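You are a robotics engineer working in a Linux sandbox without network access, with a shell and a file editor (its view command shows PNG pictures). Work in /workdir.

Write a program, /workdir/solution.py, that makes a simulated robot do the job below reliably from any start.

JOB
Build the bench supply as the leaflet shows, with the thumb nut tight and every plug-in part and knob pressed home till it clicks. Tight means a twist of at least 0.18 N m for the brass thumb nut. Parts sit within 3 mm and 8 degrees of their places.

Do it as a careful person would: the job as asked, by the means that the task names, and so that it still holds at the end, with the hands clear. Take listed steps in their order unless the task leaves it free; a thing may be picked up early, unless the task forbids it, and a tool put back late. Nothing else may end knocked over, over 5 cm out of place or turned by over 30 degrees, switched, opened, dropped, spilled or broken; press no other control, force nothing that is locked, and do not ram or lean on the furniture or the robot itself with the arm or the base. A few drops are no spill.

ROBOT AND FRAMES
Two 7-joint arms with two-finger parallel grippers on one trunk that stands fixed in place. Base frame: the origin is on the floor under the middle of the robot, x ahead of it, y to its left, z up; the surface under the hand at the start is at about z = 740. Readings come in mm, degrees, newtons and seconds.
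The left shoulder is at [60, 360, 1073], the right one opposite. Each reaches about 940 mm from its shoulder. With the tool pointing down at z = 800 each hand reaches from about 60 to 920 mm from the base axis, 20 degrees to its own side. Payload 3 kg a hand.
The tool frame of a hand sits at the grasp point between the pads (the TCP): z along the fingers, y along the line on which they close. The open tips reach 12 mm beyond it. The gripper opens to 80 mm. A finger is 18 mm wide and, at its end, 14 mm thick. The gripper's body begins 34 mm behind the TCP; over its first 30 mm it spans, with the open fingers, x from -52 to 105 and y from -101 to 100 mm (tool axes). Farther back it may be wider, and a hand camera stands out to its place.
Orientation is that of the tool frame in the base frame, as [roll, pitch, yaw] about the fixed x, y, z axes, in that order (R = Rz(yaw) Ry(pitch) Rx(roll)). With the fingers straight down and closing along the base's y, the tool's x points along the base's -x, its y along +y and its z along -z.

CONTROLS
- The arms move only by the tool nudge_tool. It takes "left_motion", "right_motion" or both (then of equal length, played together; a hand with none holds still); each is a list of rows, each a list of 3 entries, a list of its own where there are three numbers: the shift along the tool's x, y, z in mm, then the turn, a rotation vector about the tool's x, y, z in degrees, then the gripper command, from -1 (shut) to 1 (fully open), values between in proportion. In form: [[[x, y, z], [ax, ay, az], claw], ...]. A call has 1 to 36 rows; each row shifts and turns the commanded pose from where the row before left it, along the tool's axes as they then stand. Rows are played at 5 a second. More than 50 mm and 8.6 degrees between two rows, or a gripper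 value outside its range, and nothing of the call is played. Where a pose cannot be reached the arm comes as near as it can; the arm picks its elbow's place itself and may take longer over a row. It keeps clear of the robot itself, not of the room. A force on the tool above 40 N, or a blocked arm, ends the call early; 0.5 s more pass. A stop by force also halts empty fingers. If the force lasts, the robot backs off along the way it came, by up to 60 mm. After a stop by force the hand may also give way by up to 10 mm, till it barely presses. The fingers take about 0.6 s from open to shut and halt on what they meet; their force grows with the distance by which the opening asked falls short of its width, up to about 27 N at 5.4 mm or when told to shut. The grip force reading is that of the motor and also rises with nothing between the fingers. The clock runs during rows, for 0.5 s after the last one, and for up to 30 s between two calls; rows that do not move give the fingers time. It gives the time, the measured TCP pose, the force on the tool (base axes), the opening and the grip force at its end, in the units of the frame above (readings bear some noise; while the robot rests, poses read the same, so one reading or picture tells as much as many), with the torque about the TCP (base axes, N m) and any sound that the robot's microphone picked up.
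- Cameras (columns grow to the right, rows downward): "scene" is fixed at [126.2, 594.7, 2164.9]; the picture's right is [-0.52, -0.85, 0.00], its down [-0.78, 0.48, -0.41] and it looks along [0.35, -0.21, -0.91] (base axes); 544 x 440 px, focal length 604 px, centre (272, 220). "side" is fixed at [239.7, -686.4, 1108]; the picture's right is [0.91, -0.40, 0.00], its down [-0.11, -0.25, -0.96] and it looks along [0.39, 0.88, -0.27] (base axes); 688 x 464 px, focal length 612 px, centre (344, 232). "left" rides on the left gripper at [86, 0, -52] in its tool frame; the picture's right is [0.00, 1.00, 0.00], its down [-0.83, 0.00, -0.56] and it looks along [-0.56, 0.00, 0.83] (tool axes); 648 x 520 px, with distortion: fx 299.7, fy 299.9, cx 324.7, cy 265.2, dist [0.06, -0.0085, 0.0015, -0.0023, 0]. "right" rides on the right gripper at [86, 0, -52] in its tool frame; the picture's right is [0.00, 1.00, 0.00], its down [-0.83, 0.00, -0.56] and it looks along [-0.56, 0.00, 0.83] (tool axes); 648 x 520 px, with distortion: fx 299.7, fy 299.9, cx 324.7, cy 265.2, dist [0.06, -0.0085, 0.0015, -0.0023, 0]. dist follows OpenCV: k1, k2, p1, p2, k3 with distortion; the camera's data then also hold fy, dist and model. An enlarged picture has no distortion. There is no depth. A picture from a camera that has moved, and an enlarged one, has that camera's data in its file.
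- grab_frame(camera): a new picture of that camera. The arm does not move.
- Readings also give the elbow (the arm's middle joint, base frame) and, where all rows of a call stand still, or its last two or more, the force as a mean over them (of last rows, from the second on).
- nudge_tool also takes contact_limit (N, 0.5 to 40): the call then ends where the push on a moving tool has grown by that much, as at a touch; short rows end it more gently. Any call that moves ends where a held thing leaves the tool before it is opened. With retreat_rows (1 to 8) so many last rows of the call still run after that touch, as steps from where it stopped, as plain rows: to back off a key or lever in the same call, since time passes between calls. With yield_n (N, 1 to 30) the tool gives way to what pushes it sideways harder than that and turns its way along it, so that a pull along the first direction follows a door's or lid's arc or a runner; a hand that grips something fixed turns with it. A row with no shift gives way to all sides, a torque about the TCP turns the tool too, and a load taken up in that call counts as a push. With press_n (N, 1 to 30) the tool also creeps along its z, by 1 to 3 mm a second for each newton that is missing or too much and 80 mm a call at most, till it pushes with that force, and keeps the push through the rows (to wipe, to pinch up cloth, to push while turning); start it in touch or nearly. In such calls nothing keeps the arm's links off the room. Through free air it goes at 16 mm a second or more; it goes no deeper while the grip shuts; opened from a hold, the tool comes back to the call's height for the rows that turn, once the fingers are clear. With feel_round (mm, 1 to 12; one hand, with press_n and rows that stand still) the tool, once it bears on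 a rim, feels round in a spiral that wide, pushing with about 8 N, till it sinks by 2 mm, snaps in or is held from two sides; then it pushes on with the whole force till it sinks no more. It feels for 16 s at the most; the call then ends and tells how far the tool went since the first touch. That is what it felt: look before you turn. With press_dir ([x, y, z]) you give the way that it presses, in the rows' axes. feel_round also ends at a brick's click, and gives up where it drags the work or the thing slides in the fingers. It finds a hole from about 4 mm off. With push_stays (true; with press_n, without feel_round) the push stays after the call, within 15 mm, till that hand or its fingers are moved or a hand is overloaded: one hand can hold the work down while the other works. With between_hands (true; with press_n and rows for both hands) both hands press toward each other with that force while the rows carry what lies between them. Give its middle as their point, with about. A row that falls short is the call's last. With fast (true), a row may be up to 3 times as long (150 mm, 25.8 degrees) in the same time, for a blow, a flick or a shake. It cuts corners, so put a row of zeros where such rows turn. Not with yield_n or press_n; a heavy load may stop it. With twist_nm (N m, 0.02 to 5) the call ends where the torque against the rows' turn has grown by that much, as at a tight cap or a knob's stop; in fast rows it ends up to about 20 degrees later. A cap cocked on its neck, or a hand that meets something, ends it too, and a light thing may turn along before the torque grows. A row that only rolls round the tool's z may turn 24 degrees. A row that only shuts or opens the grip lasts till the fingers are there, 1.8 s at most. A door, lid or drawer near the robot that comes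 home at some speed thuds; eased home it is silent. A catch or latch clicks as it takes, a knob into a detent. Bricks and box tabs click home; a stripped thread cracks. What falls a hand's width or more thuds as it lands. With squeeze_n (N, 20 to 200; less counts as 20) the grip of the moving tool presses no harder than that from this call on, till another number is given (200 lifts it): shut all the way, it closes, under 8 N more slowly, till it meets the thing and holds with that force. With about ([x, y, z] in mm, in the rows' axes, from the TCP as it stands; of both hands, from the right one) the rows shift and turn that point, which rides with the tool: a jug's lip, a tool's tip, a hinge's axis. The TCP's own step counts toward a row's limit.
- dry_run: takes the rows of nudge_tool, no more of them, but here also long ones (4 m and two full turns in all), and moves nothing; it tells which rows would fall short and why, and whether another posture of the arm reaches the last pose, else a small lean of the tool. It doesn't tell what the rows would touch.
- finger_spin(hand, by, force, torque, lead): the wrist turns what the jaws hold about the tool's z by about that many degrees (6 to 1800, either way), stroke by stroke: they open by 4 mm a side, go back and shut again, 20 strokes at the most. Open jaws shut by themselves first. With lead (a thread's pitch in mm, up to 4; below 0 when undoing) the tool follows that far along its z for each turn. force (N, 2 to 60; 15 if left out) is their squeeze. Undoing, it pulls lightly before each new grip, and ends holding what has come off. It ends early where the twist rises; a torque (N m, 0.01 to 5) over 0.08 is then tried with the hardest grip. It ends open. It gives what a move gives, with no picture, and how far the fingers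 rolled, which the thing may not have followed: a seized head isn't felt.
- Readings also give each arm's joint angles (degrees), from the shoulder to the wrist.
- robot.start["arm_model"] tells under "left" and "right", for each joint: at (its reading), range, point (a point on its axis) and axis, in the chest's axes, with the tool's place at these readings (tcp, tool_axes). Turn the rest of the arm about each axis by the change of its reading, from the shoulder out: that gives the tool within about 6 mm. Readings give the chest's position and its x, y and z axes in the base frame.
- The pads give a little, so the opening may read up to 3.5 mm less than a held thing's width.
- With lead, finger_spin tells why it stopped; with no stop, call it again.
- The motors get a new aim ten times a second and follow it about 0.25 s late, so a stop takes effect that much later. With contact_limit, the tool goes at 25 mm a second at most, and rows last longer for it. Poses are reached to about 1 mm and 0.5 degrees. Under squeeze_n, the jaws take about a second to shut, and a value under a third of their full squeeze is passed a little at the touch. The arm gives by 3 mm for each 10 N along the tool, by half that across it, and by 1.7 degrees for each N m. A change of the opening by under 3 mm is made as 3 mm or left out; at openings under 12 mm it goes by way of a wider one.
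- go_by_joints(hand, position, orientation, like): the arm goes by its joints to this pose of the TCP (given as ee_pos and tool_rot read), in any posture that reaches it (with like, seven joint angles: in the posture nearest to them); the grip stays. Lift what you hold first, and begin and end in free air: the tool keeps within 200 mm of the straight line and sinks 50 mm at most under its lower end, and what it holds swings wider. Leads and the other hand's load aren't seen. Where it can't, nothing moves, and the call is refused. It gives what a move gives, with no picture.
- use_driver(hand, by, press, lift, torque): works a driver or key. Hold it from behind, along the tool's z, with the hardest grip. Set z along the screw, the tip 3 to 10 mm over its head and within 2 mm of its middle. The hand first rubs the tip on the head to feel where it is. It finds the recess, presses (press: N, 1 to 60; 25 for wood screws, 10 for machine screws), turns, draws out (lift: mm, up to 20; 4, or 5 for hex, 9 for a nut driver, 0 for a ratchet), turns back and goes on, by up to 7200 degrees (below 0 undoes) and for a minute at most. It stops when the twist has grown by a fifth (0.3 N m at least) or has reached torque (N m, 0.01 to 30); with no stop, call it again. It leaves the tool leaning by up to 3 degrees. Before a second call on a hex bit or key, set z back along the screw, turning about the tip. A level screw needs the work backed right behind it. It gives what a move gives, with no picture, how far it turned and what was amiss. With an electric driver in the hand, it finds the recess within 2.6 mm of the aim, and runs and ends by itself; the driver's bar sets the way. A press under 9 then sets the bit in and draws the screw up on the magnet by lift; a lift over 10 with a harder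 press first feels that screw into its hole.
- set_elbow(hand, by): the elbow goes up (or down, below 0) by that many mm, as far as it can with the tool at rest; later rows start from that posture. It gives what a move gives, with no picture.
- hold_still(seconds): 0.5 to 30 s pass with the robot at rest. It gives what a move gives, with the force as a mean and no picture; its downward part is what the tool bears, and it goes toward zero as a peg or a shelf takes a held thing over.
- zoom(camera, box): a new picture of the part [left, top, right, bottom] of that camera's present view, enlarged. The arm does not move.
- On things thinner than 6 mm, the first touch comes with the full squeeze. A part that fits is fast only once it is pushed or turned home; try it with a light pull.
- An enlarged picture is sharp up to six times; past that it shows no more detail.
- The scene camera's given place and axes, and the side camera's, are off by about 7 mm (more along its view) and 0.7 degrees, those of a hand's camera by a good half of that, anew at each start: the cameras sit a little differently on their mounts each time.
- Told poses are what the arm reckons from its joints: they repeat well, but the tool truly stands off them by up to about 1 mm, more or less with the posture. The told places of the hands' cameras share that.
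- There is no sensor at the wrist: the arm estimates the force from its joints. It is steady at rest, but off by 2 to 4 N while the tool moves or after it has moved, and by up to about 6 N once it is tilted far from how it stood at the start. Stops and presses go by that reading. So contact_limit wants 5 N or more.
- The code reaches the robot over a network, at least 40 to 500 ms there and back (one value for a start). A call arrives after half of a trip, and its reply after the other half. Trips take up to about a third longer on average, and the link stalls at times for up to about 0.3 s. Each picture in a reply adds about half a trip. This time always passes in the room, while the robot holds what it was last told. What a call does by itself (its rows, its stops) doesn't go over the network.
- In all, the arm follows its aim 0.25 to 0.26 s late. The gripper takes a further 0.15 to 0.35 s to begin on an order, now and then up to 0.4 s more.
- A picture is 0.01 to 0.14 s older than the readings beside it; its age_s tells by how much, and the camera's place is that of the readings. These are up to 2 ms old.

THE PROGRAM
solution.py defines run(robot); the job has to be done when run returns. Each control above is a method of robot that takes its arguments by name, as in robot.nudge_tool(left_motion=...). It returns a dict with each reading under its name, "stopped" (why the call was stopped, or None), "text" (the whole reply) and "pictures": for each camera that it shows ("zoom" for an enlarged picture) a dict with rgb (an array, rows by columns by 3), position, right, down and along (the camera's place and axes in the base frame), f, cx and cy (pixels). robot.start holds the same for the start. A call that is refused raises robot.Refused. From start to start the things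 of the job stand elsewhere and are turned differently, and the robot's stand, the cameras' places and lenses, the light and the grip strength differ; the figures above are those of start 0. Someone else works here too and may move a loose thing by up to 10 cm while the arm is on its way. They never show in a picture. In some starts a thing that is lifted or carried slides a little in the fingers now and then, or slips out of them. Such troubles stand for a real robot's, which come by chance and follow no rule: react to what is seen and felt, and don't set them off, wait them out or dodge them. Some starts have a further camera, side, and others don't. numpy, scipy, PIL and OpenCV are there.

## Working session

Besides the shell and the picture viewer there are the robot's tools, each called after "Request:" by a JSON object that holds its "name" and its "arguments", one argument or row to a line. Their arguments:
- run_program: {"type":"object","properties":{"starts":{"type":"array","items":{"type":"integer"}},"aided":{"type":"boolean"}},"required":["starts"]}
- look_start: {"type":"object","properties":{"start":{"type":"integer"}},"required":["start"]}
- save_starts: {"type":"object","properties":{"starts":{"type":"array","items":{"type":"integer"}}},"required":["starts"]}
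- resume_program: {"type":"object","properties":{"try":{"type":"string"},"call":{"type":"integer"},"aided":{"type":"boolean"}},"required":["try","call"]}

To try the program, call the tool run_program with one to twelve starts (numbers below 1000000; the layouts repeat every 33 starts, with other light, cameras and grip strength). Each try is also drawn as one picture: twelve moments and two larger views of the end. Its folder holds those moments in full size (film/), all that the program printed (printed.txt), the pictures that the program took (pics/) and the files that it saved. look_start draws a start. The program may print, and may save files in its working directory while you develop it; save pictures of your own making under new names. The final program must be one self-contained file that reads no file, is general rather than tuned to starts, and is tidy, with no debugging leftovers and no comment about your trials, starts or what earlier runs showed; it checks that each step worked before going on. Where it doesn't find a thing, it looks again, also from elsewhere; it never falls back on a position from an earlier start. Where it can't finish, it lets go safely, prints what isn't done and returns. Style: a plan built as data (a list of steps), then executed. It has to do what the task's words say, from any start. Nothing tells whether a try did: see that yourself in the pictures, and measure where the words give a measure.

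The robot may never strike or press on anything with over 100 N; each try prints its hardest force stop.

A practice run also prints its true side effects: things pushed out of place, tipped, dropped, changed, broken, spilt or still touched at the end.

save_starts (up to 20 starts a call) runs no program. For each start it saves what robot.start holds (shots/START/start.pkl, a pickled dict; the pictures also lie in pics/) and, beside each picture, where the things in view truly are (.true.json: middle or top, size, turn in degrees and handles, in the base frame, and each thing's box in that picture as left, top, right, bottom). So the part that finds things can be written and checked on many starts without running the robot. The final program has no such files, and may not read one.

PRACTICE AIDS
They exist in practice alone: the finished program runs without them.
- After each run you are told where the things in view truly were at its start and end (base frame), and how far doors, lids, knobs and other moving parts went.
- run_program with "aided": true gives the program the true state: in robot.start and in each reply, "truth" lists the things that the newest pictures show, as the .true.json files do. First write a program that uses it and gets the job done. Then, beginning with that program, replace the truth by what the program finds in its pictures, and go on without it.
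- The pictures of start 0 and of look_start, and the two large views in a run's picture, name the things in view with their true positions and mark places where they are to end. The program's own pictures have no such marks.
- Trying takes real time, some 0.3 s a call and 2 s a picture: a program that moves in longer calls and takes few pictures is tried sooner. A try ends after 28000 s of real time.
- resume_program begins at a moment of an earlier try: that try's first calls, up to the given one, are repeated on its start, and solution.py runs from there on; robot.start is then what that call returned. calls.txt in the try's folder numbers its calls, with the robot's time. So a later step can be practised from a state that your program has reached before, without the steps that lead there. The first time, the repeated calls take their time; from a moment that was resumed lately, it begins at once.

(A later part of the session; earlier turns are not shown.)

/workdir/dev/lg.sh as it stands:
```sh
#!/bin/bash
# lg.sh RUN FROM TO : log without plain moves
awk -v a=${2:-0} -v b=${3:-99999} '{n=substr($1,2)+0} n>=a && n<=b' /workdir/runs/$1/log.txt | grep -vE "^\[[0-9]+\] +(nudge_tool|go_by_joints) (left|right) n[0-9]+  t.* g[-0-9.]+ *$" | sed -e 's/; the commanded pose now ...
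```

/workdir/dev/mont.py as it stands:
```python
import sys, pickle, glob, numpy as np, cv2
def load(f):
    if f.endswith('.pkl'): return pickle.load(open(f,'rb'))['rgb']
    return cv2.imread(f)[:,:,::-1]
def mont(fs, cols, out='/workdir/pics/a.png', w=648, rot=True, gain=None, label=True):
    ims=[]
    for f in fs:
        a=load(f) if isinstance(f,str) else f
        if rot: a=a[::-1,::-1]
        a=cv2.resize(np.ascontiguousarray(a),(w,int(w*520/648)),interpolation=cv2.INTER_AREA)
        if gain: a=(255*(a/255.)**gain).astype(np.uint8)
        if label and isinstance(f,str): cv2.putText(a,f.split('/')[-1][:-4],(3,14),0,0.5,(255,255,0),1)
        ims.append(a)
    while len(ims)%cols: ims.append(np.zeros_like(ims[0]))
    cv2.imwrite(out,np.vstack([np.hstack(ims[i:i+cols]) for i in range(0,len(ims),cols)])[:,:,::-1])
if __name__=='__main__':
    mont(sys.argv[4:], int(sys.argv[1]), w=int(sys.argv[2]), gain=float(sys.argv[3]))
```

```bash
cd /workdir && W=260 bash dev/lg.sh 024_start16 1060 1260 | head -120
```

```text
[1062] left n10 {'contact_limit': 7} t2391 p[550.4 210.3 794.8] r[179.9 -0.7 179.7] F[-1.3 0.8 1.9] o21.2 g22.8 stopped in row 10 (left hand): CONTACT 
[1066] left n3 t2398 p[550.2 210.2 793.5] r[179.8 -0.3 179.7] F[-0.8 0. 18.4] o21.2 g23.5 heard: snap
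[1069] left n4 {'contact_limit': 15} t2404 p[550.2 210.1 838.3] r[179.8 -0.5 179.7] F[-0.3 0.7 0.6] o28.2 g0.0 
[1070] home terminal True 0.98 [ 0.4 0.7 0.8 1. -0.1 -0.5] 
[1070] == pick red knob real 3522s
[1070] plan pick right top w22 lean3 c9.2 at [ 760.2 -204.8 758.8] g[-0. 0. 10.2] 1.1s
[1074] part red knob 0.80/0.87 at [ 759.7 -206.2 751.1] moved [2.9 3.3] 
[1074] settled [ 760. -205.6 749.7] 
[1074] plan pick right top w22 lean0 c8.9 at [ 760. -205.6 755.9] g[-0. 0. 6.2] 1.2s
[1077] part red knob 0.75/0.97 at [ 759.9 -206. 750.5] moved [0.9 1.3] 
[1077] part red knob 0.84/0.91 at [ 759.9 -206. 750.5] moved [ 0.1 106.8] 
[1077] settled [ 760.1 -205.7 750. ] 
[1077] plan pick right top w22 lean0 c8.9 at [ 760. -205.7 756.2] g[-0. 0. 6.2] 1.3s
[1080] right n6 {'contact_limit': 8} t2428 p[ 760.2 -206.1 756.4] r[-179.8 0. -119.8] F[ 1.6 -0.9 -1.1] o28.2 g0.0 
[1083] held red knob 0.43/0.95 moved [-0.5 -0.2 1. -0.2 -0.4 -0.1] 0.1s
[1083] == put_down red knob real 3542s
[1083] put_down right top w22 lean1 c0.8 at [383.8 85.3 757.8] g[0.1 0.8 7.5] 2.2s
[1085] go_by_joints right n0 t2439 p[465.3 65.2 821.5] r[-180. -0.1 167.5] F[ 2.1 0. -0.2] q[ 45 29 0 118 0 32 59] o0.0 g16.7 stopped (right hand): the held thing left the tool; the commanded pose is now the measured one 
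[1085] !! red knob: the right hand was stopped: stopped (right hand): the held thing left the tool; the commanded pose is now the measured one
[1085] == recover red knob real 3551s
[1094] find 1/1 0s: red knob 1.00 [454. 47. 751.] t14
[1094] find 0/0 0s: 
[1094] == pick red knob real 3562s
[1094] plan pick left top w22 lean14 c0.8 at [452.6 48.1 759.1] g[-0. 0. 8.2] 1.3s
[1096] part red knob 0.76/0.63 at [454.6 48.3 754.1] moved [ 3.4 15.1] 
[1096] settled [454.6 48.3 754.1] 
[1096] plan pick left top w22 lean3 c0.8 at [455. 48.5 762.3] g[-0. 0. 8.2] 1.7s
[1099] part red knob 0.77/0.71 at [453.8 47.8 751.9] moved [ 2.5 42.7] 
[1099] part red knob 0.81/0.64 at [453.9 47.8 752. ] moved [ 0.2 139. ] 
[1099] settled [452.8 47.4 749.8] 
[1099] plan pick left top w22 lean0 c0.5 at [452.9 47.4 758. ] g[-0. 0. 8.2] 0.3s
[1102] left n6 {'contact_limit': 8} t2475 p[453. 47.4 757.6] r[179.8 0.3 0.1] F[-2. -0.2 1.7] o28.2 g0.1 
[1105] held red knob 0.67/0.76 moved [-0.9 0. -0.1 0.2 0.6 -0.2] 0.1s
[1105] held red knob 0.69/0.77 moved [ 0.5 0.2 -1.5 3.1 10.1 3.7] 0.1s
[1105] == fit red knob real 3582s
[1107] held red knob 0.36/0.70 moved [-0.1 -0. 0.2 0.1 -0.5 -0. ] 0.1s
[1107] held red knob 0.36/0.69 moved [ 0.3 -0.2 -0.2 0.4 -0.5 -0.3] 0.1s
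[1107] board [615.6 243.9 768.5] yaw -90.3 0.83
[1108] left n2 {'contact_limit': 10} t2489 p[548.5 163.8 817.9] r[ 180. 0.2 -178.4] F[-0.8 0.3 1.6] o22.4 g23.0 
[1109] held red knob 0.39/0.74 moved [-0. -0. -0.1 0. -0.4 -0. ] 0.1s
[1109] held red knob 0.39/0.73 moved [-0.1 -0. -0.1 -0.1 -0.5 0.1] 0.1s
[1109] board [615.6 244. 768.7] yaw -90.2 0.80
[1114] left n12 {'contact_limit': 7} t2498 p[548. 164.9 806.5] r[ 179.8 -0.2 -178.4] F[0.2 1. 2.1] o22.4 g23.1 stopped in row 7 (left hand): CONTACT 
[1115] left n5 {'press_n': 12, 'press_dir': [-0.0, -0.0, 1.0], 'feel_round': 3} t2515 p[547.8 165.7 803.1] r[ 179.7 -0.2 -179.6] F[-2.8 -1.3 9.6] o21.6 g23.1 the left tool went since the first touch: [-0.3, 1.0, -3.3]
[1118] left n5 {'press_n': 12, 'press_dir': [0.0, -0.0, 1.0], 'feel_round': 2.5} t2536 p[546.3 162.6 802.7] r[ 179.6 -0.1 -177.9] F[-0.2 0.5 6. ] o21.6 g23.0 the left tool went since the first touch: [-1.6, -2.8, -0.8]
[1122] left n5 {'press_n': 12, 'press_dir': [0.0, 0.0, 1.0], 'feel_round': 2.5} t2558 p[544.5 162.5 802.1] r[ 180. 0.1 -179.4] F[-3.4 -1.8 9.6] o21.6 g23.0 the left tool went since the first touch: [-1.7, -0.4, -0.4]
[1129] left n3 t2569 p[544.7 163. 802. ] r[ 180. 0.9 -178.8] F[-2.7 1.9 7.2] o21.6 g23.5 stopped in row 2 (left hand): the force on the tool passed its limit at 45 N (the readings are from after the stop); the commanded pose is now the measured one 
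[1130] held red knob 0.40/0.51 moved [-0.2 -0. -3.3 0.1 -0.7 -0. ] 0.1s
[1130] held red knob 0.45/0.37 moved [-5.3 0.3 2.5 -1.3 18.9 -5.6] 0.1s
[1130] !! red knob: it is not in the fingers as it should be
[1130] == recover red knob real 3874s
[1132] left n5 {'contact_limit': 15} t2574 p[544.8 163.3 851.3] r[-179.9 1. -178.9] F[-1.1 0.6 2.8] o21.6 g23.2 
[1133] == let_go red knob real 3887s
[1135] left n10 {'contact_limit': 6} t2582 p[384.2 85.9 755. ] r[-179.5 0.1 -179.9] F[-1.6 0.6 0.3] o21.6 g22.4 
[1137] left n4 {'contact_limit': 15} t2586 p[384. 85.8 799.8] r[-180. -0.1 -179.9] F[-1.3 2.9 1.2] o41.7 g0.0 
[1141] find 1/1 0s: red knob 1.01 [382. 85. 752.] t0
[1141] find 0/0 0s: 
[1141] == pick red knob real 3903s
[1141] plan pick left top w22 lean0 c0.8 at [382.3 85.5 760.3] g[-0. 0. 8.2] 1.8s
[1143] part red knob 0.75/0.67 at [383.3 86.1 753. ] moved [1.4 4.7] 
[1143] settled [383.3 86.1 753. ] 
[1143] plan pick left top w22 lean2 c0.8 at [383.5 86.3 761.2] g[-0. 0. 8.2] 1.5s
[1146] part red knob 0.78/0.73 at [383.4 85.5 751.9] moved [1.2 6.4] 
[1146] part red knob 0.82/0.65 at [383.2 85.6 751.8] moved [0.2 0.8] 
[1146] settled [382.5 85.3 750.7] 
[1146] plan pick left top w22 lean0 c0.5 at [382.5 85.3 758.9] g[-0. 0. 8.2] 0.1s
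[1149] left n6 {'contact_limit': 8} t2612 p[382.2 84.9 758.7] r[-179.8 -0.1 0. ] F[-1. 1.2 1.3] o27.5 g0.1 
[1152] held red knob 0.64/0.73 moved [-0.5 0.1 0.4 -0. 1. 0. ] 0.1s
[1152] held red knob 0.64/0.75 moved [-1. 0.3 0.8 -0.2 0.9 0.2] 0.1s
[1152] == fit red knob real 3924s
[1154] held red knob 0.22/0.69 moved [-0.1 -0.1 0.1 0. -0.6 -0. ] 0.1s
[1154] held red knob 0.30/0.66 moved [ 2.5 -0.7 -2.4 2.3 9.1 -4.4] 0.1s
[1154] board [615.9 244.1 768. ] yaw -90.3 0.83
[1155] left n2 {'contact_limit': 10} t2626 p[549.3 164.1 818.5] r[ 180. 1. -174.7] F[-1.7 0. 0.5] o21.4 g22.9 
[1156] held red knob 0.25/0.71 moved [-0.2 -0.1 0.1 -0.2 -0.1 -0.2] 0.1s
[1156] held red knob 0.36/0.76 moved [ 1.3 -0.1 4. -0.1 -42.7 -2.9] 0.1s
[1156] board [616. 243.9 768.3] yaw -90.2 0.82
[1160] left n11 {'contact_limit': 7} t2633 p[549.4 163.8 807.9] r[-179.6 0.7 -175.1] F[-0.9 1.1 1.1] o21.4 g23.1 stopped in row 5 (left hand): CONTACT 
[1161] left n5 {'press_n': 12, 'press_dir': [0.01, 0.01, 1.0], 'feel_round': 3} t2651 p[552. 163.8 807.7] r[-180. 0.5 -176.1] F[-2.4 3.1 8.1] o21.4 g23.3 the left tool went since the first touch: [2.5, -0.2, -0.2]
[1164] left n5 {'press_n': 12, 'press_dir': [0.01, 0.0, 1.0], 'feel_round': 2.5} t2671 p[551.5 161.2 807.4] r[-180. 0.9 -175.7] F[2.3 1.2 6.7] o21.6 g23.9 the left tool went since the first touch: [-0.7, -1.8, -0.2]
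[1167] left n5 {'press_n': 12, 'press_dir': [0.02, 0.01, 1.0], 'feel_round': 2.5} t2691 p[552.6 165.5 806.2] r[-179.5 0.7 -176.2] F[-0.4 0.9 6.3] o21.6 g23.4 the left tool went since the first touch: [0.9, 4.1, -1.2]
[1173] left n3 t2701 p[550.6 166.5 798.7] r[-179.4 0.6 -175.2] F[0.4 1.6 0.7] o21.9 g23.3 stopped in row 3 (left hand): the force on the tool passed its limit at 55 N (the readings are from after the stop); the commanded pose is now the measured one 
[1174] held red knob 0.15/0.55 moved [ 0.2 -0. 1.2 -0. -6.5 -0.1] 0.1s
[1174] held red knob 0.44/0.43 moved [-4.3 0.1 -7.3 1.1 8.4 -4.7] 0.0s
[1174] !! red knob: it is not in the fingers as it should be
[1174] == recover red knob real 4224s
[1176] left n5 {'contact_limit': 15} t2706 p[551.3 166.3 849.7] r[-179.3 0.7 -175.2] F[-0.7 1.3 -0.4] o21.9 g22.7 
[1177] == let_go red knob real 4231s
[1180] left n10 {'contact_limit': 6} t2714 p[384.2 85.2 754.2] r[-179.3 0. -179.8] F[-0.5 0.7 -0.3] o21.9 g23.0 
[1182] left n4 {'contact_limit': 15} t2719 p[384.6 85.2 798.9] r[-179.6 -0.5 -179.8] F[-0.8 0.9 1.4] o41.8 g0.1 
[1186] find 1/1 0s: red knob 1.02 [378. 84. 753.] t3
[1186] find 0/0 0s: 
[1186] == pick red knob real 4247s
[1186] plan pick left top w22 lean3 c0.9 at [378. 84.3 760.8] g[-0. 0. 8.2] 1.9s
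[1188] part red knob 0.75/0.68 at [376.8 83. 755. ] moved [2.9 5. ] 
[1188] settled [376.8 83. 755. ] 
[1188] plan pick left top w22 lean3 c0.8 at [376.7 82.6 763.2] g[-0. 0. 8.2] 1.8s
[1191] part red knob 0.78/0.66 at [379.2 83.7 752.2] moved [ 3.8 119.4] 
[1191] part red knob 0.82/0.62 at [378.4 84. 751.1] moved [1.4 5.2] 
[1191] settled [378.2 84.1 750.6] 
[1191] plan pick left top w22 lean0 c0.5 at [378.3 84.1 758.8] g[-0. 0. 8.2] 0.2s
[1194] left n6 {'contact_limit': 8} t2746 p[378.6 84. 758. ] r[-179.9 0.1 0.1] F[-0.9 0.7 0.2] o27.9 g0.1 
[1197] held red knob 0.66/0.81 moved [-1.2 0.1 1.1 -0.3 0.9 0.4] 0.0s
[1197] held red knob 0.66/0.81 moved [-1.3 0.1 1.2 -0.6 0.8 0.2] 0.0s
[1197] == fit red knob real 4270s
[1199] held red knob 0.26/0.67 moved [ 0. -0.1 0.1 0. -0.3 0. ] 0.1s
[1199] held red knob 0.37/0.73 moved [ 1.2 -0.4 3.8 4.6 -45.4 -0.4] 0.1s
[1199] board [615.9 244. 768.8] yaw -90.1 0.79
[1200] left n2 {'contact_limit': 10} t2760 p[547.8 163.9 818.2] r[-180. 0.8 176.8] F[-1.8 0.4 2.7] o21.4 g22.9 
[1201] held red knob 0.35/0.74 moved [-0.3 -0. 0. 0. -0.7 -0. ] 0.1s
[1201] held red knob 0.41/0.74 moved [ 0.5 -0.9 3.7 3.8 -46.3 -3.8] 0.1s
[1201] board [615.6 243.7 768.8] yaw -90.3 0.84
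[1208] left n12 {'contact_limit': 7} t2771 p[547.4 164.6 807.6] r[-179.4 0.1 177.1] F[-0.5 0.5 2.4] o21.4 g23.3 stopped in row 6 (left hand): CONTACT 
[1209] left n5 {'press_n': 12, 'press_dir': [0.0, 0.01, 1.0], 'feel_round': 3} t2789 p[550.1 164.4 807.5] r[-179.6 0.2 175.9] F[-1.5 4.1 9.9] o21.4 g22.8 the left tool went since the first touch: [2.7, 0.1, -0.1]
[1212] left n5 {'press_n': 12, 'press_dir': [0.01, 0.01, 1.0], 'feel_round': 2.5} t2810 p[549.6 161.5 807.2] r[-179.8 0.2 178. ] F[1.4 0.1 9.3] o21.4 g23.1 the left tool went since the first touch: [-0.7, -2.9, -0.1]
[1216] left n5 {'press_n': 12, 'press_dir': [0.01, 0.01, 1.0], 'feel_round': 2.5} t2832 p[547.4 161. 807.3] r[-179.6 0.3 176.3] F[-1.1 -3.5 8. ] o21.6 g23.1 the left tool went since the first touch: [-2.0, -0.5, 0.0]
[1223] left n3 t2843 p[547.4 162.2 806.9] r[-179.4 1.1 177. ] F[-2.7 0.7 5.5] o21.8 g22.7 stopped in row 2 (left hand): the force on the tool passed its limit at 47 N (the readings are from after the stop); the commanded pose is now the measured one 
[1224] held red knob 0.37/0.64 moved [-0.9 0.1 0.2 -0.1 -0.1 0.2] 0.1s
[1224] held red knob 0.36/0.72 moved [ 0. 0.2 -0.4 -1.5 0.8 0. ] 0.1s
[1225] left n6 {'contact_limit': 14} t2846 p[548. 161.9 828.7] r[-179.4 1.2 177. ] F[-0.3 -0.3 1. ] o21.6 g23.2 
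```

```bash
cd /workdir && cat src/c_things.py
```

```text
# ---------------------------------------------------------------- things

@dataclass
class Paint:
    """Ranges of hue, saturation and light (the bench has 1), and how unlike the bench it looks."""
    hue: tuple
    saturation: tuple
    light: tuple = (0, 99)
    contrast: float = 1.0


ANY_HUE = (-360, 360)
BENCH = Paint((195, 232), (0.22, 0.46), (0.5, 99))
PAINTS = {
    'red': Paint((-20, 9), (0.3, 2)),
    'orange': Paint((9, 31), (0.3, 2), (0.65, 99)),
    'copper': Paint((10, 36), (0.4, 2)),
    'yellow': Paint((33, 66), (0.3, 2)),
    'brass': Paint((30, 66), (0.3, 2)),
    'gold': Paint((-20, 70), (-1, 2), (0.7, 99), 0.5),
    'green': Paint((110, 165), (0.25, 2), (0.55, 99)),
    'blue': Paint((205, 245), (0.48, 2)),
    'black': Paint(ANY_HUE, (-1, 0.21), (0, 0.95), 0.7),
    'grey': Paint(ANY_HUE, (-1, 0.21), (0, 1.5), 0.7),
    'silver': Paint(ANY_HUE, (-1, 0.21), (0.6, 99), 0.15),
    'white': Paint(ANY_HUE, (-1, 0.23), (1.1, 99), 0.4),
    'laminate': Paint((100, 175), (0.14, 2)),
    'paper': Paint(ANY_HUE, (-1, 0.22), (0.6, 99)),
}


def block(x, y, low, high, paint=None, at=(0, 0), **more):
    return cuboid((x, y, high - low), (*at, (low + high) / 2), paint, **more)


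def ring_solids():
    arc = [(19.9 + 8.3 * np.sin(a), 8.3 * (1 - np.cos(a))) for a in np.radians([0, 22, 45, 68, 90])]
    return [lathed(arc + [(r, 28.3 - z) for r, z in arc], 'copper'), drum(28.3, 9, 19, 'yellow')]


def regulator_solids():
    fins = [block(1.4, 22, 2.5, 40, 'silver', (side * x, 0))
            for side in (-1, 1) for x in (7.3, 11.3, 15.3, 19.3)]
    return fins + [block(40, 22, 0, 2.5, 'silver'), block(38, 4.4, 2.5, 40, 'silver'),
                   block(10, 12, 9, 24.5, 'black')]


def fuse_solids(paint):
    blades = [block(0.9, 8, 0, 11.2, 'silver', (0, y)) for y in (-9, 9)]
    return blades + [block(9.2, 29.4, 11.2, 30.2, paint, bevel=0.8), block(10.4, 30.4, 30.2, 32.3, paint, bevel=0.6)]


def terminal_solids():
    holes = [block(4.4, 14.1, 12, 17, 'black', (x, 0)) for x in (-7, 0, 7)]
    screws = [drum(2.1, 22, 23.3, 'silver', at=(x, 0, 0), sides=12) for x in (-7, 0, 7)]
    return [block(22.1, 14, 0, 23, 'green', bevel=0.8)] + holes + screws


def knob_solids(paint):
    return [drum(11, 0, 14.2, paint), lathed([(10.9, 14.2), (10.9, 17), (9.8, 18.2)], paint),
            drum(3.4, -0.05, 1, 'black')]


class Kind:
    """A sort of part. Its frame is at its middle, with z up as it sits on the board.

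    turns is in how many ways it fits when turned about z. grips are where the jaws may take it:
    (direction in degrees from x, width, half the breadth of the face, its lowest and highest z)."""

    def __init__(self, name, solids, turns, grips):
        self.name, self.height = name, max(solid.corners[:, 2].max() for solid in solids)
        self.shape = Shape([solid.moved(shift(0, 0, -self.height / 2)) for solid in solids], 1, 2)
        self.round = turns > 4
        self.turns = np.array([turn(Z, 360 * k / turns) for k in range(turns)])
        self.grips = [(*grip[:3], grip[3] - self.height / 2, grip[4] - self.height / 2) for grip in grips]
        rim = self.shape.corners[ConvexHull(self.shape.corners).vertices]
        self.rim = np.vstack([rim[::len(rim) // 40 + 1], self.shape.edge[draw(np.ones(len(self.shape.edge)), 60)]])
        self.radius = np.linalg.norm(rim, axis=1).max()

    def rests_on(self, rest):
        """Whether the part stays put when it is set down turned like this."""
        points = carry(rest, self.shape.surface)
        foot = points[points[:, 2] < points[:, 2].min() + 1.2]
        return np.ptp(foot[:, :2], axis=0).min() > 0.26 * np.ptp(points[:, 2])


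def fuse(paint):
    return Kind(paint + ' fuse', fuse_solids(paint), 2, [(0, 10, 14, 12, 32), (90, 30, 4.4, 12, 32)])


def knob(paint):
    return Kind(paint + ' knob', knob_solids(paint), 24, [(0, 22, 2, 0, 17)])


RING = Kind('ring transformer', ring_solids(), 24, [(0, 56, 2, 6, 22)])
DISC = Kind('clamp disc', [drum(23.05, 0, 2.3, 'black'), drum(11.1, 2.3, 11.3, 'black'), drum(3.5, -0.05, 11.35)],
            24, [(0, 22, 2, 3, 11.3), (0, 46, 2, 0, 2.3)])
NUT = Kind('thumb nut', [drum(8, 0, 4.4, 'brass'), drum(13.3, 4.4, 15, 'brass'), drum(3.7, -0.05, 15.05)],
           24, [(0, 27.6, 2, 5, 15)])
FAN = Kind('fan', [block(17.7, 53.9, 0, 59.6, 'black'), block(17.5, 54.1, 59.6, 63.9, 'orange', bevel=0.8)],
           2, [(0, 18, 27, 0, 64), (90, 54, 9, 0, 64)])
REGULATOR = Kind('regulator', regulator_solids(), 2, [(0, 40, 11, 0, 40), (90, 22, 20, 0, 40)])
CAPACITOR = Kind('capacitor', [lathed([(10.2, 0), (11, 0.9), (11, 35.1), (10, 36.1)], 'blue'),
                               drum(11.06, 27.05, 29.7, 'gold'), drum(7.9, 35, 36.15, 'silver')],
                 24, [(0, 22, 2, 1, 35)])
RECTIFIER = Kind('rectifier', [block(28.25, 28.25, 0, 16, 'silver', bevel=1), block(24.9, 24.9, 15, 16.2, 'grey'),
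                               drum(4, 15, 16.3, 'silver')], 4, [(0, 28, 14, 0, 16)])
RELAY = Kind('relay', [block(20, 26, 0, 4.8, 'black', bevel=0.4), block(20, 26, 4.8, 33.9, 'orange', bevel=0.8)],
             2, [(0, 20, 13, 0, 34), (90, 26, 10, 0, 34)])
RED_FUSE, BLUE_FUSE, YELLOW_FUSE = fuse('red'), fuse('blue'), fuse('yellow')
TERMINAL = Kind('terminal', terminal_solids(), 2, [(0, 22, 7, 0, 23), (90, 14, 11, 0, 23)])
RED_KNOB, WHITE_KNOB = knob('red'), knob('white')


def walled(u, v, x, y, high, paint=None, wall=3.0):
    """A socket: four walls round a pocket."""
    return [solid for side in (-1, 1) for solid in (
        block(wall, y, 0, high, paint, (u + side * (x - wall) / 2, v)),
        block(x - 2 * wall, wall, 0, high, paint, (u, v + side * (y - wall) / 2)))]


def fittings():
    """What stands on the empty board; its frame has x to the right and y to the back."""
    solids = [lathed([(3, 13), (3, 50), (1.6, 52)], at=(-103, 60, 0)),
              lathed([(7.8, 0), (7.8, 9.5), (5, 13)], 'black', at=(-103, 60, 0))]
    solids += walled(112, 60, 25, 61, 10, 'black') + walled(-118, -6, 35, 35, 5, 'paper')
    solids += [drum(14.5, 0, 7, at=(u, -2, 0)) for u in (-72, -32, 8, 48)]
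    solids += [block(12.3, 37, 0, 13, 'black', (u, -64)) for u in (-122, -88, -54)]
    for regulator, relay, terminal, pot in ((-20, 87, -10, 80), (45, 125, 34, 122)):
        solids += walled(regulator, 60, 47, 29, 8, 'black') + walled(relay, -6, 27, 33, 8, 'black')
        solids += walled(terminal, -66, 29, 21, 8)
        solids += [block(14.8, 14.8, 0, 8.7, None, (pot, -66)),
                   lathed([(2.9, 8.7), (2.9, 17.5), (1.5, 21)], at=(pot, -66, 0))]
    return solids


FITTINGS = fittings()
BOARD = Shape([block(286, 196, -1.6, 0, 'laminate'), block(292, 202, -16, -1.6, outlined=False)] + FITTINGS, 3, 4)
STANDS = [block(37, 12.3, 0, 13, 'black', (-103, y)) for y in (204, 280, 356)]
MAT = Shape([block(300, 800, -12, 0, bevel=1.5)] + STANDS, 5, 4)
TABLE_TOP = block(680, 1157, -13, -12, at=(-30, -11.5))
SILL = Shape([block(60, 1100, 85, 150, at=(368, 0))], 12, 16)
WALLS = (385, 605)
LEAFLET_ON_MAT = shift(241, -12, 121) @ turn(Y, 30)
LEAFLET_FOOT = block(190, 426, -1, 6).moved(turn(Y, -30) @ shift(18, 0, -130))
LEAFLET = Shape([block(2, 424, -149, 149, 'paper')], 6, 8)


def finger_solids(opening):
    """The two pads and then the rest of the fingers, in the tool's frame."""
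    def link(side, *sections):
        return np.array([(sign * x, side * (opening / 2 + y), z)
                         for x, near, far, z in sections for sign in (-1, 1) for y in (near, far)])
    pads = [Solid(link(side, (8.8, 0, 9, -5.8), (8.8, 0, 9, 9.4)), 'black') for side in (-1, 1)]
    return pads + [Solid(link(side, *sections), outlined=False) for side in (-1, 1) for sections in (
        [(8.6, 9, 14.5, -5.8), (8.6, 9, 13, 9.2)],
        [(8.6, 9, 15, -5.8), (10.5, 19, 27, -22)],
        [(10.5, 11, 27, -22), (10.5, 11, 27, -42)])]
```

```bash
cd /workdir/dev && ls ../runs/024_start16 | grep -E "^o1(07|08|09|10|14|15)"; rm -f ../pics/a.png; cd /workdir; R=runs/024_start16; python3 dev/mont.py 3 520 1.0 $R/o1077_part_redknob0.jpg $R/o1083_held_redknob0.jpg $R/o1096_part_redknob0.jpg $R/o1099_part_redknob0.jpg $R/o1105_held_redknob0.jpg $R/o1146_part_redknob0.jpg
```

```text
o1070_home_terminal0.jpg
o1074_part_redknob0.jpg
o1077_part_redknob0.jpg
o1083_held_redknob0.jpg
o1094_find0.jpg
o1094_find1.jpg
o1096_part_redknob0.jpg
o1099_part_redknob0.jpg
o1105_held_redknob0.jpg
o1107_held_redknob0.jpg
o1109_held_redknob0.jpg
o1141_find0.jpg
o1141_find1.jpg
o1143_part_redknob0.jpg
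o1146_part_redknob0.jpg
o1152_held_redknob0.jpg
o1154_held_redknob0.jpg
o1156_held_redknob0.jpg
```

View /workdir/pics/a.png

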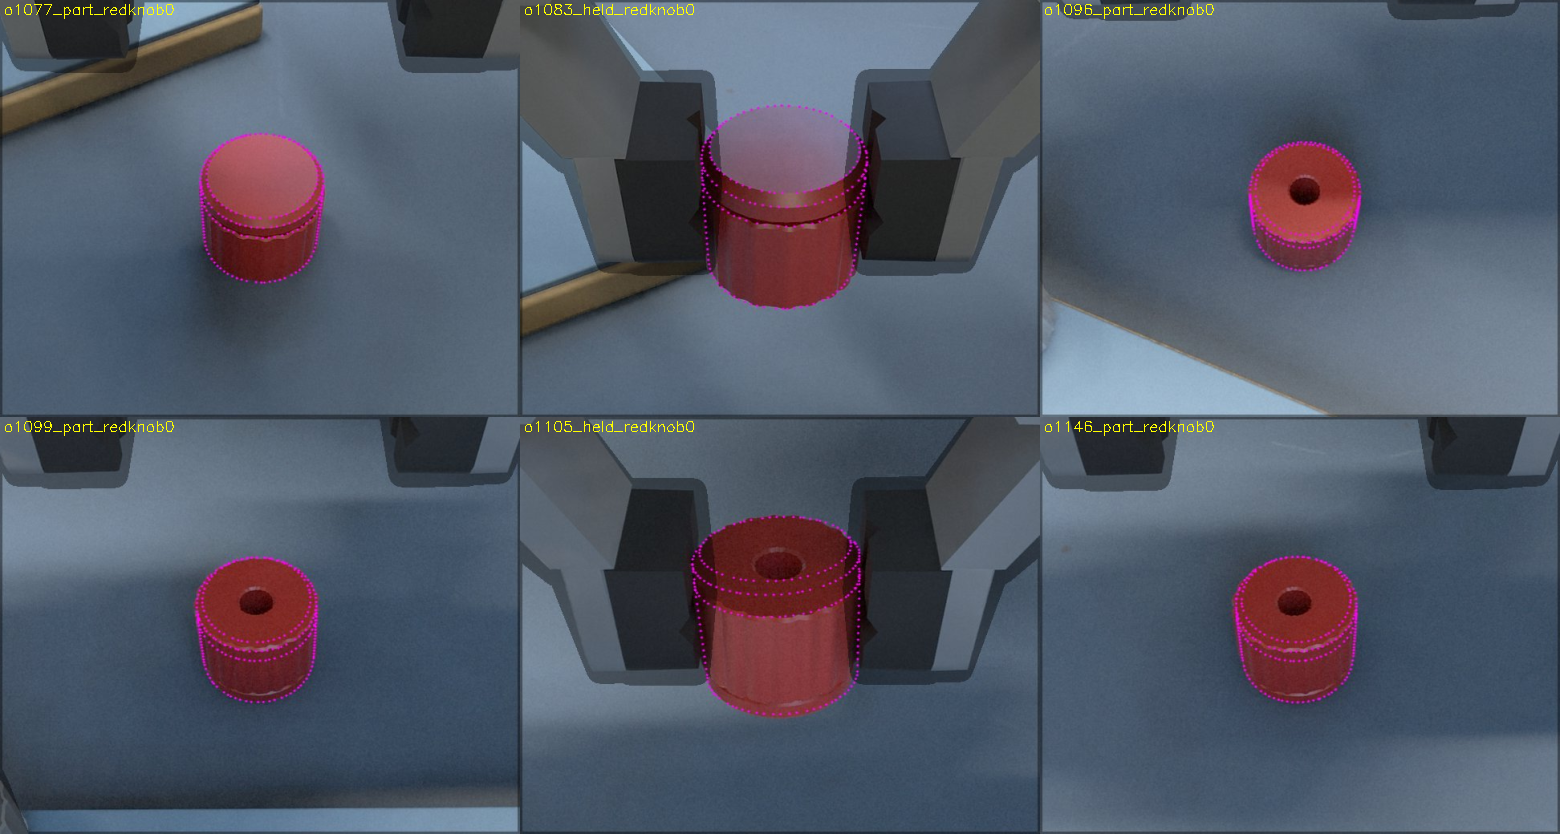

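```bash
cd /workdir && cat src/f_find.py
```

```text
# ---------------------------------------------------------------- finding things

def sight_fingers(views):
    """Shifts the mount of a camera till the pads show where they are in its pictures."""
    camera, pads = views[0].camera, [Shape(finger_solids(view.opening)[:2], 1, 2) for view in views]
    offsets = itertools.product(np.arange(-12, 13, 1.5), np.arange(-12, 13, 1.5), np.arange(-16, 17, 2))
    facing = frame(camera.mount[:3, :3] @ turn(X, -15)[:3, :3])

    def merit(shifts):
        return sum(likeness(shape, [view], view.tool @ shifts)[0] for view, shape in zip(views, pads))

    def fitted(moved):
        step, support = fit_edges(list(zip(views, pads)), lambda by: [inverse(camera.mount) @ moved @ shift(by)] * len(pads),
                                  (2, 2, 2), (1, 0.6, 0.4))
        return support, moved @ shift(step)

    shifts, _ = climb(merit, [shift(carry(facing, offset)) for offset in offsets], [0.6, 0.6, 0.6, 0, 0, 0], keep=24,
                      apart=lambda pose, others: distances(pose, others).min() > 2.9)
    support, moved = max(map(fitted, shifts), key=lambda fit: fit[0])
    camera.mount = inverse(moved) @ camera.mount
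    return support


def align(shape, views, pose, spread, doubt, reaches=(2.5, 1.5, 0.9, 0.6)):
    """A flat-lying shape's pose, searched for within spread (mm) of a guess, and its support."""
    steps = np.linspace(-spread, spread, int(spread / 1.2) * 2 + 1)
    seeds = [shift(x, y, 0) @ pose for x in steps for y in steps]
    turns = np.degrees(spread / shape.size.max()) / 3
    poses, _ = climb(lambda poses: likeness(shape, views, poses)[0], seeds,
                     [1.5, 1.5, min(doubt[2], 1.5), 0, 0, turns], keep=8,
                     apart=lambda pose, others: distances(pose, others).min() > 2.5)
    return max((refine(shape, views, pose, doubt, reaches) for pose in poses[:3]), key=lambda fit: fit[1])


def distances(pose, others):
    return np.linalg.norm(others[:, :3, 3] - pose[:3, 3], axis=1)


def calibrate(finger_views, board_views, board):
    """Fits a camera's mount and the board's pose to pictures of the fingers and of the board."""
    camera = board_views[0].camera
    pairs = [(view, Shape(finger_solids(view.opening), 0.4, 20)) for view in finger_views]
    found = [inverse(camera.mount)] * len(pairs)
    for view in board_views:
        pose, support = align(BOARD, [view], board, 8, (4, 4, 4, 0.5, 0.5, 1))
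        if support > 0.6:
            pairs.append((view, BOARD))
            found.append(inverse(view.pose) @ pose)
    if len(pairs) < len(finger_views) + 2:
        return board, 0.0

    def seen_with(values):
        tool_seen, moved = inverse(camera.mount) @ nudged(values[:6]), board @ nudged(values[6:])
        return [tool_seen @ inverse(view.tool) @ moved if shape is BOARD else tool_seen for view, shape in pairs]

    def misses(values):
        rows = [values / doubt]
        for (view, shape), seen, alone in zip(pairs, seen_with(values), found):
            points = shape.edge[::25]
            pixels = view.pixels(carry(alone, points))
            rows.append((view.pixels(carry(seen, points)) - pixels)[view.shows(pixels)].ravel())
        return np.concatenate(rows)

    doubt = np.array([1, 1, 1, 1, 1, 1, 6, 6, 6, 0.02, 0.02, 2])
    rough = least_squares(misses, np.zeros(12), loss='soft_l1').x
    rest, support = fit_edges(pairs, lambda values: seen_with(rough + values), doubt, (1.2, 0.8, 0.5))
    camera.mount = inverse(nudged((rough + rest)[:6])) @ camera.mount
    return board @ nudged((rough + rest)[6:]), support


def spots_of(shape, views, corners, heights, count):
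    """Places between two corners of the bench that have the colours of a shape, at any of some heights."""
    x, y = np.meshgrid(*(np.arange(low, high, 3.0) for low, high in zip(*corners)))
    shares = np.bincount(shape.paint, minlength=len(PAINTS)) / len(shape.paint)
    paints = np.flatnonzero(shares[:len(PAINTS)] > 0.15)
    layers = [view.evidence[..., paints].max(2).clip(0).astype(np.float32) for view in views]
    width, best, spots = np.median(shape.size) / 3, 0, []
    for height in heights:
        points, total, weight = np.dstack([x, y, 0 * x + height]), 0, 0.3
        for view, layer in zip(views, layers):
            pixels = view.project(points)
            shown = view.shows(pixels)
            total = total + shown * cv2.remap(layer, pixels.astype(np.float32), None, cv2.INTER_LINEAR)
            weight = weight + shown
        score = cv2.GaussianBlur(total / weight / 127, (0, 0), width / 3)
        best = np.maximum(best, (score - 0.8 * cv2.GaussianBlur(score, (0, 0), width * 1.2)) * (weight > 1))
    while len(spots) < count and best.max() > 0.04:
        spots.append(np.array([x.flat[best.argmax()], y.flat[best.argmax()], heights[0]]))
        best[np.hypot(x - spots[-1][0], y - spots[-1][1]) < 2.2 * width] = 0
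    return spots


def best_views(views, point, count):
    """The pictures that show most of the surroundings of a point, and that largest."""
    around = point + 20 * DIRECTIONS[::8]

    def worth(view):
        ahead = carry(inverse(view.pose), point)
        return view.shows(view.project(around)).mean() ** 2 * view.lens[0, 0] / np.linalg.norm(ahead)
    return [view for view in sorted(views, key=worth, reverse=True)[:count] if worth(view) > 0.15]


def find_board(views, height):
    """The board's pose and its support, without a guess."""
    for spot in spots_of(BOARD, views, ((250, -400), (1000, 900)), [height], 1):
        shown = best_views(views, spot, 1) or views[:1]
        steps = np.arange(-48, 49, 8)
        seeds = [shift(spot + [x, y, 0]) @ turn(Z, yaw) for yaw in range(0, 360, 6) for x in steps for y in steps]
        poses, _ = climb(lambda poses: likeness(BOARD, shown, poses)[0], seeds, [5, 5, 1, 0, 0, 2], keep=24)
        return max((align(BOARD, shown, pose @ turn(Z, half), 9, (4, 4, 4, 0.5, 0.5, 2))
                    for pose in poses[:2] for half in (0, 180)), key=lambda fit: fit[1])
    return None, 0.0


def find_mat(views, board):
    """The pose of the mat that the board lies on, and its support."""
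    seeds = [shift(board[:3, 3] + [x, y, -16]) for x in np.arange(-130, 131, 3) for y in np.arange(-250, 251, 4)]
    poses, _ = climb(lambda poses: likeness(MAT, views, poses)[0], seeds, [3, 3, 0, 0, 0, 1.5], keep=20)
    return refine(MAT, views, poses[0], (4, 4, 0.01, 0.01, 0.01, 1), (4, 2.5, 1.5, 1))


def find_leaflet(views, mat):
    """The pose of the leaflet that leans behind the mat, and its support."""
    seeds = [mat @ shift(x, y, 0) @ LEAFLET_ON_MAT for x in np.arange(-50, 51, 4) for y in np.arange(-150, 151, 5)]
    poses, _ = climb(lambda poses: likeness(LEAFLET, views, poses)[0], seeds, [4, 4, 0, 0, 0, 3], keep=20)
    return refine(LEAFLET, views, poses[0], (5, 5, 1, 0.5, 1, 2), (4, 2.5, 1.5))


class Ground:
    """The heights that loose parts can rest on."""
    CORNER, CELL = np.array([100, -700]), 2.0

    def __init__(self, table, things):
        self.heights = np.full((900, 550), table, np.float32)
        outlines = [carry(pose, solid.corners) for solids, pose in things for solid in solids]
        for points in sorted(outlines, key=lambda points: points[:, 2].max()):
            cells = np.int32(16 * (points[:, :2] - self.CORNER) / self.CELL)
            cv2.fillConvexPoly(self.heights, cv2.convexHull(cells), float(points[:, 2].max()), shift=4)
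        self.heights = cv2.erode(self.heights, np.ones((2, 2), np.uint8))

    def under(self, points):
        cells = np.clip((points[..., :2] - self.CORNER) / self.CELL + 0.5, 0, [549, 899]).astype(int)
        return self.heights[cells[..., 1], cells[..., 0]]

    def drop(self, kind, poses):
        """The poses raised or lowered till the part touches."""
        points = kind.rim @ poses[:, :3, :3].transpose(0, 2, 1) + poses[:, None, :3, 3]
        poses = poses.copy()
        poses[:, 2, 3] += (self.under(points) - points[..., 2]).max(1)
        return poses


RESTS = [np.eye(4), turn(X, 90), turn(Y, 90), turn(X, 180)]


@dataclass
class Sighting:
    kind: Kind
    pose: np.ndarray
    quality: float
    support: float
    misled: int = 0

    @property
    def worth(self):
        """How sure it is from afar, where colour tells most."""
        return self.quality + 0.3 * self.support - 0.2 * self.misled

    @property
    def firmness(self):
        """How sure it is from close by, where edges tell most."""
        return self.support + 0.5 * self.quality


def search_part(kind, views, spot, ground, guess=None):
    """The likeliest pose of a part that rests near a spot."""
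    random = np.random.default_rng(1)
    steps = np.array([-1, 0, 1]) * kind.radius / 4
    seeds = np.array([shift(spot + [x, y, 0]) @ turn(Z, yaw) @ rest
                      for rest in RESTS for yaw in range(0, 360, 15) for x in steps for y in steps])
    seeds = np.vstack([seeds, jittered(seeds, [3, 3, 0, 16, 16, 5], random)])
    if guess is not None:
        seeds = np.vstack([seeds, [guess], jittered(np.array([guess] * 200), [1.5, 1.5, 0, 4, 4, 4], random)])

    coarse = [view.reduced(spot) for view in views]

    def merit(poses):
        quality, area = likeness(kind.shape, coarse, poses)
        askew = np.sqrt(1 - np.minimum(abs(poses[:, 2, 2:] if kind.round else poses[:, 2, :3]), 1) ** 2)
        askew = np.minimum(askew.min(1), abs(poses[:, 2, 2])) if kind.round else askew.min(1)
        unusual = 0.15 * np.minimum(askew, 0.3) + 0.08 * (poses[:, 2, 2] < -0.7)
        return quality * (area / kind.radius ** 2) ** 0.3 - unusual

    def apart(pose, others):
        alike = others[:, :3, 2] @ pose[:3, 2] > 0.95
        if not kind.round:
            alike &= abs(others[:, :3, 0] @ pose[:3, 0]) > 0.95
        return not (alike & (distances(pose, others) < kind.radius / 3)).any()

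    poses, scores = climb(merit, seeds, [2.5, 2.5, 0, 8, 8, 8], 10, lambda poses: ground.drop(kind, poses), apart=apart)
    fits = [refine(kind.shape, views, pose, (2, 2, 1.5, 5, 5, 5), (1.8, 1.2, 0.8, 0.6))
            for pose in poses[:3][scores[:3] > scores[0] - 0.06]]
    if guess is not None:
        fits.append(refine(kind.shape, views, guess, (3, 3, 2, 5, 5, 5), (3, 1.8, 1.2, 0.8, 0.6)))
    poses, supports = (np.array(column) for column in zip(*fits))
    scores = merit(poses) + 0.3 * supports
    best = (scores if guess is None else scores + supports - np.minimum(distances(guess, poses), 10) / 70).argmax()
    in_sight = min(1, max(view.judge(kind.shape, poses)[2][best] for view in coarse) / 0.6)
    return Sighting(kind, poses[best], in_sight * likeness(kind.shape, coarse, poses)[0][best],
                    in_sight * supports[best])


def search_held(kind, views, guess, tool, spread):
    """The likeliest pose of a part in the fingers; spread is along and about the tool's axes."""
    spread = np.array(spread, float)
    coarse = [view.reduced(guess[:3, 3]) for view in views]
    seeds = np.vstack([[guess], jittered(np.array([guess] * 1500), spread, np.random.default_rng(2), tool)])

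    def merit(poses):
        shifts = (poses[:, :3, 3] - guess[:3, 3]) @ tool[:3, :3]
        turns = Rotation.from_matrix(poses[:, :3, :3] @ guess[:3, :3].T).as_rotvec(degrees=True) @ tool[:3, :3]
        return likeness(kind.shape, coarse, poses)[0] - 0.012 * ((np.c_[shifts, turns] / spread) ** 2).sum(1)

    poses, _ = climb(merit, seeds, spread / 3, 8, axes=tool)
    fits = [refine(kind.shape, views, pose, spread / 2, (1.5, 1, 0.7, 0.5), tool) for pose in (guess, *poses[:2])]
    poses, supports = (np.array(column) for column in zip(*fits))
    best = 0 if supports[0] > 0.95 else (merit(poses) + 1.5 * supports).argmax()
    return Sighting(kind, poses[best], likeness(kind.shape, coarse, poses)[0][best], supports[best])


def overlap(kind, pose, other, other_pose):
    """Whether two parts would have to lie in one another."""
    if np.linalg.norm(pose[:3, 3] - other_pose[:3, 3]) > kind.radius + other.radius:
        return False
    return any((abs(carry(inverse(there) @ here, 0.6 * a.rim)) < b.shape.size / 2).all(1).mean() > 0.1
               for a, here, b, there in ((kind, pose, other, other_pose), (other, other_pose, kind, pose)))


def find_parts(kinds, views, corners, ground, mirages, spots=()):
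    """Sightings of as many of the wanted parts as the pictures show; mirages are those that have misled.

    It tries the places between two corners that have their colours, and any given spots."""
    sightings = []
    for kind in sorted(dict.fromkeys(kinds), key=lambda kind: -list(PAINTS.values())[kind.shape.main_paint].contrast):
        wanted, found = kinds.count(kind), []
        heights = ground.heights.min() + np.array([18, 10 + kind.height])
        for spot in [*spots, *spots_of(kind.shape, views, corners, heights, 24)]:
            shown = best_views(views, spot, 3)
            if not shown or any(s.worth > 0.85 and np.linalg.norm((s.pose[:3, 3] - spot)[:2]) < 0.6 * s.kind.radius
                                for s in sightings if s.kind.shape.main_paint != kind.shape.main_paint):
                continue
            found.append(search_part(kind, shown, spot, ground))
            found[-1].misled = sum(other is kind and gap(pose, found[-1].pose)[0] < 15 for other, pose in mirages)
            alike = sum(other.shape.main_paint == kind.shape.main_paint for other in kinds)
            if len(found) - len(spots) >= (alike + 2 if sum(s.worth > 0.7 for s in found) >= wanted else alike + 9):
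                break
        sightings += found
    taken = []
    for sighting in sorted(sightings, key=lambda sighting: -sighting.worth):
        if (sighting.quality > 0.2 and sum(s.kind is sighting.kind for s in taken) < kinds.count(sighting.kind)
                and not any(overlap(sighting.kind, sighting.pose, s.kind, s.pose) for s in taken)):
            taken.append(sighting)
    return taken
```

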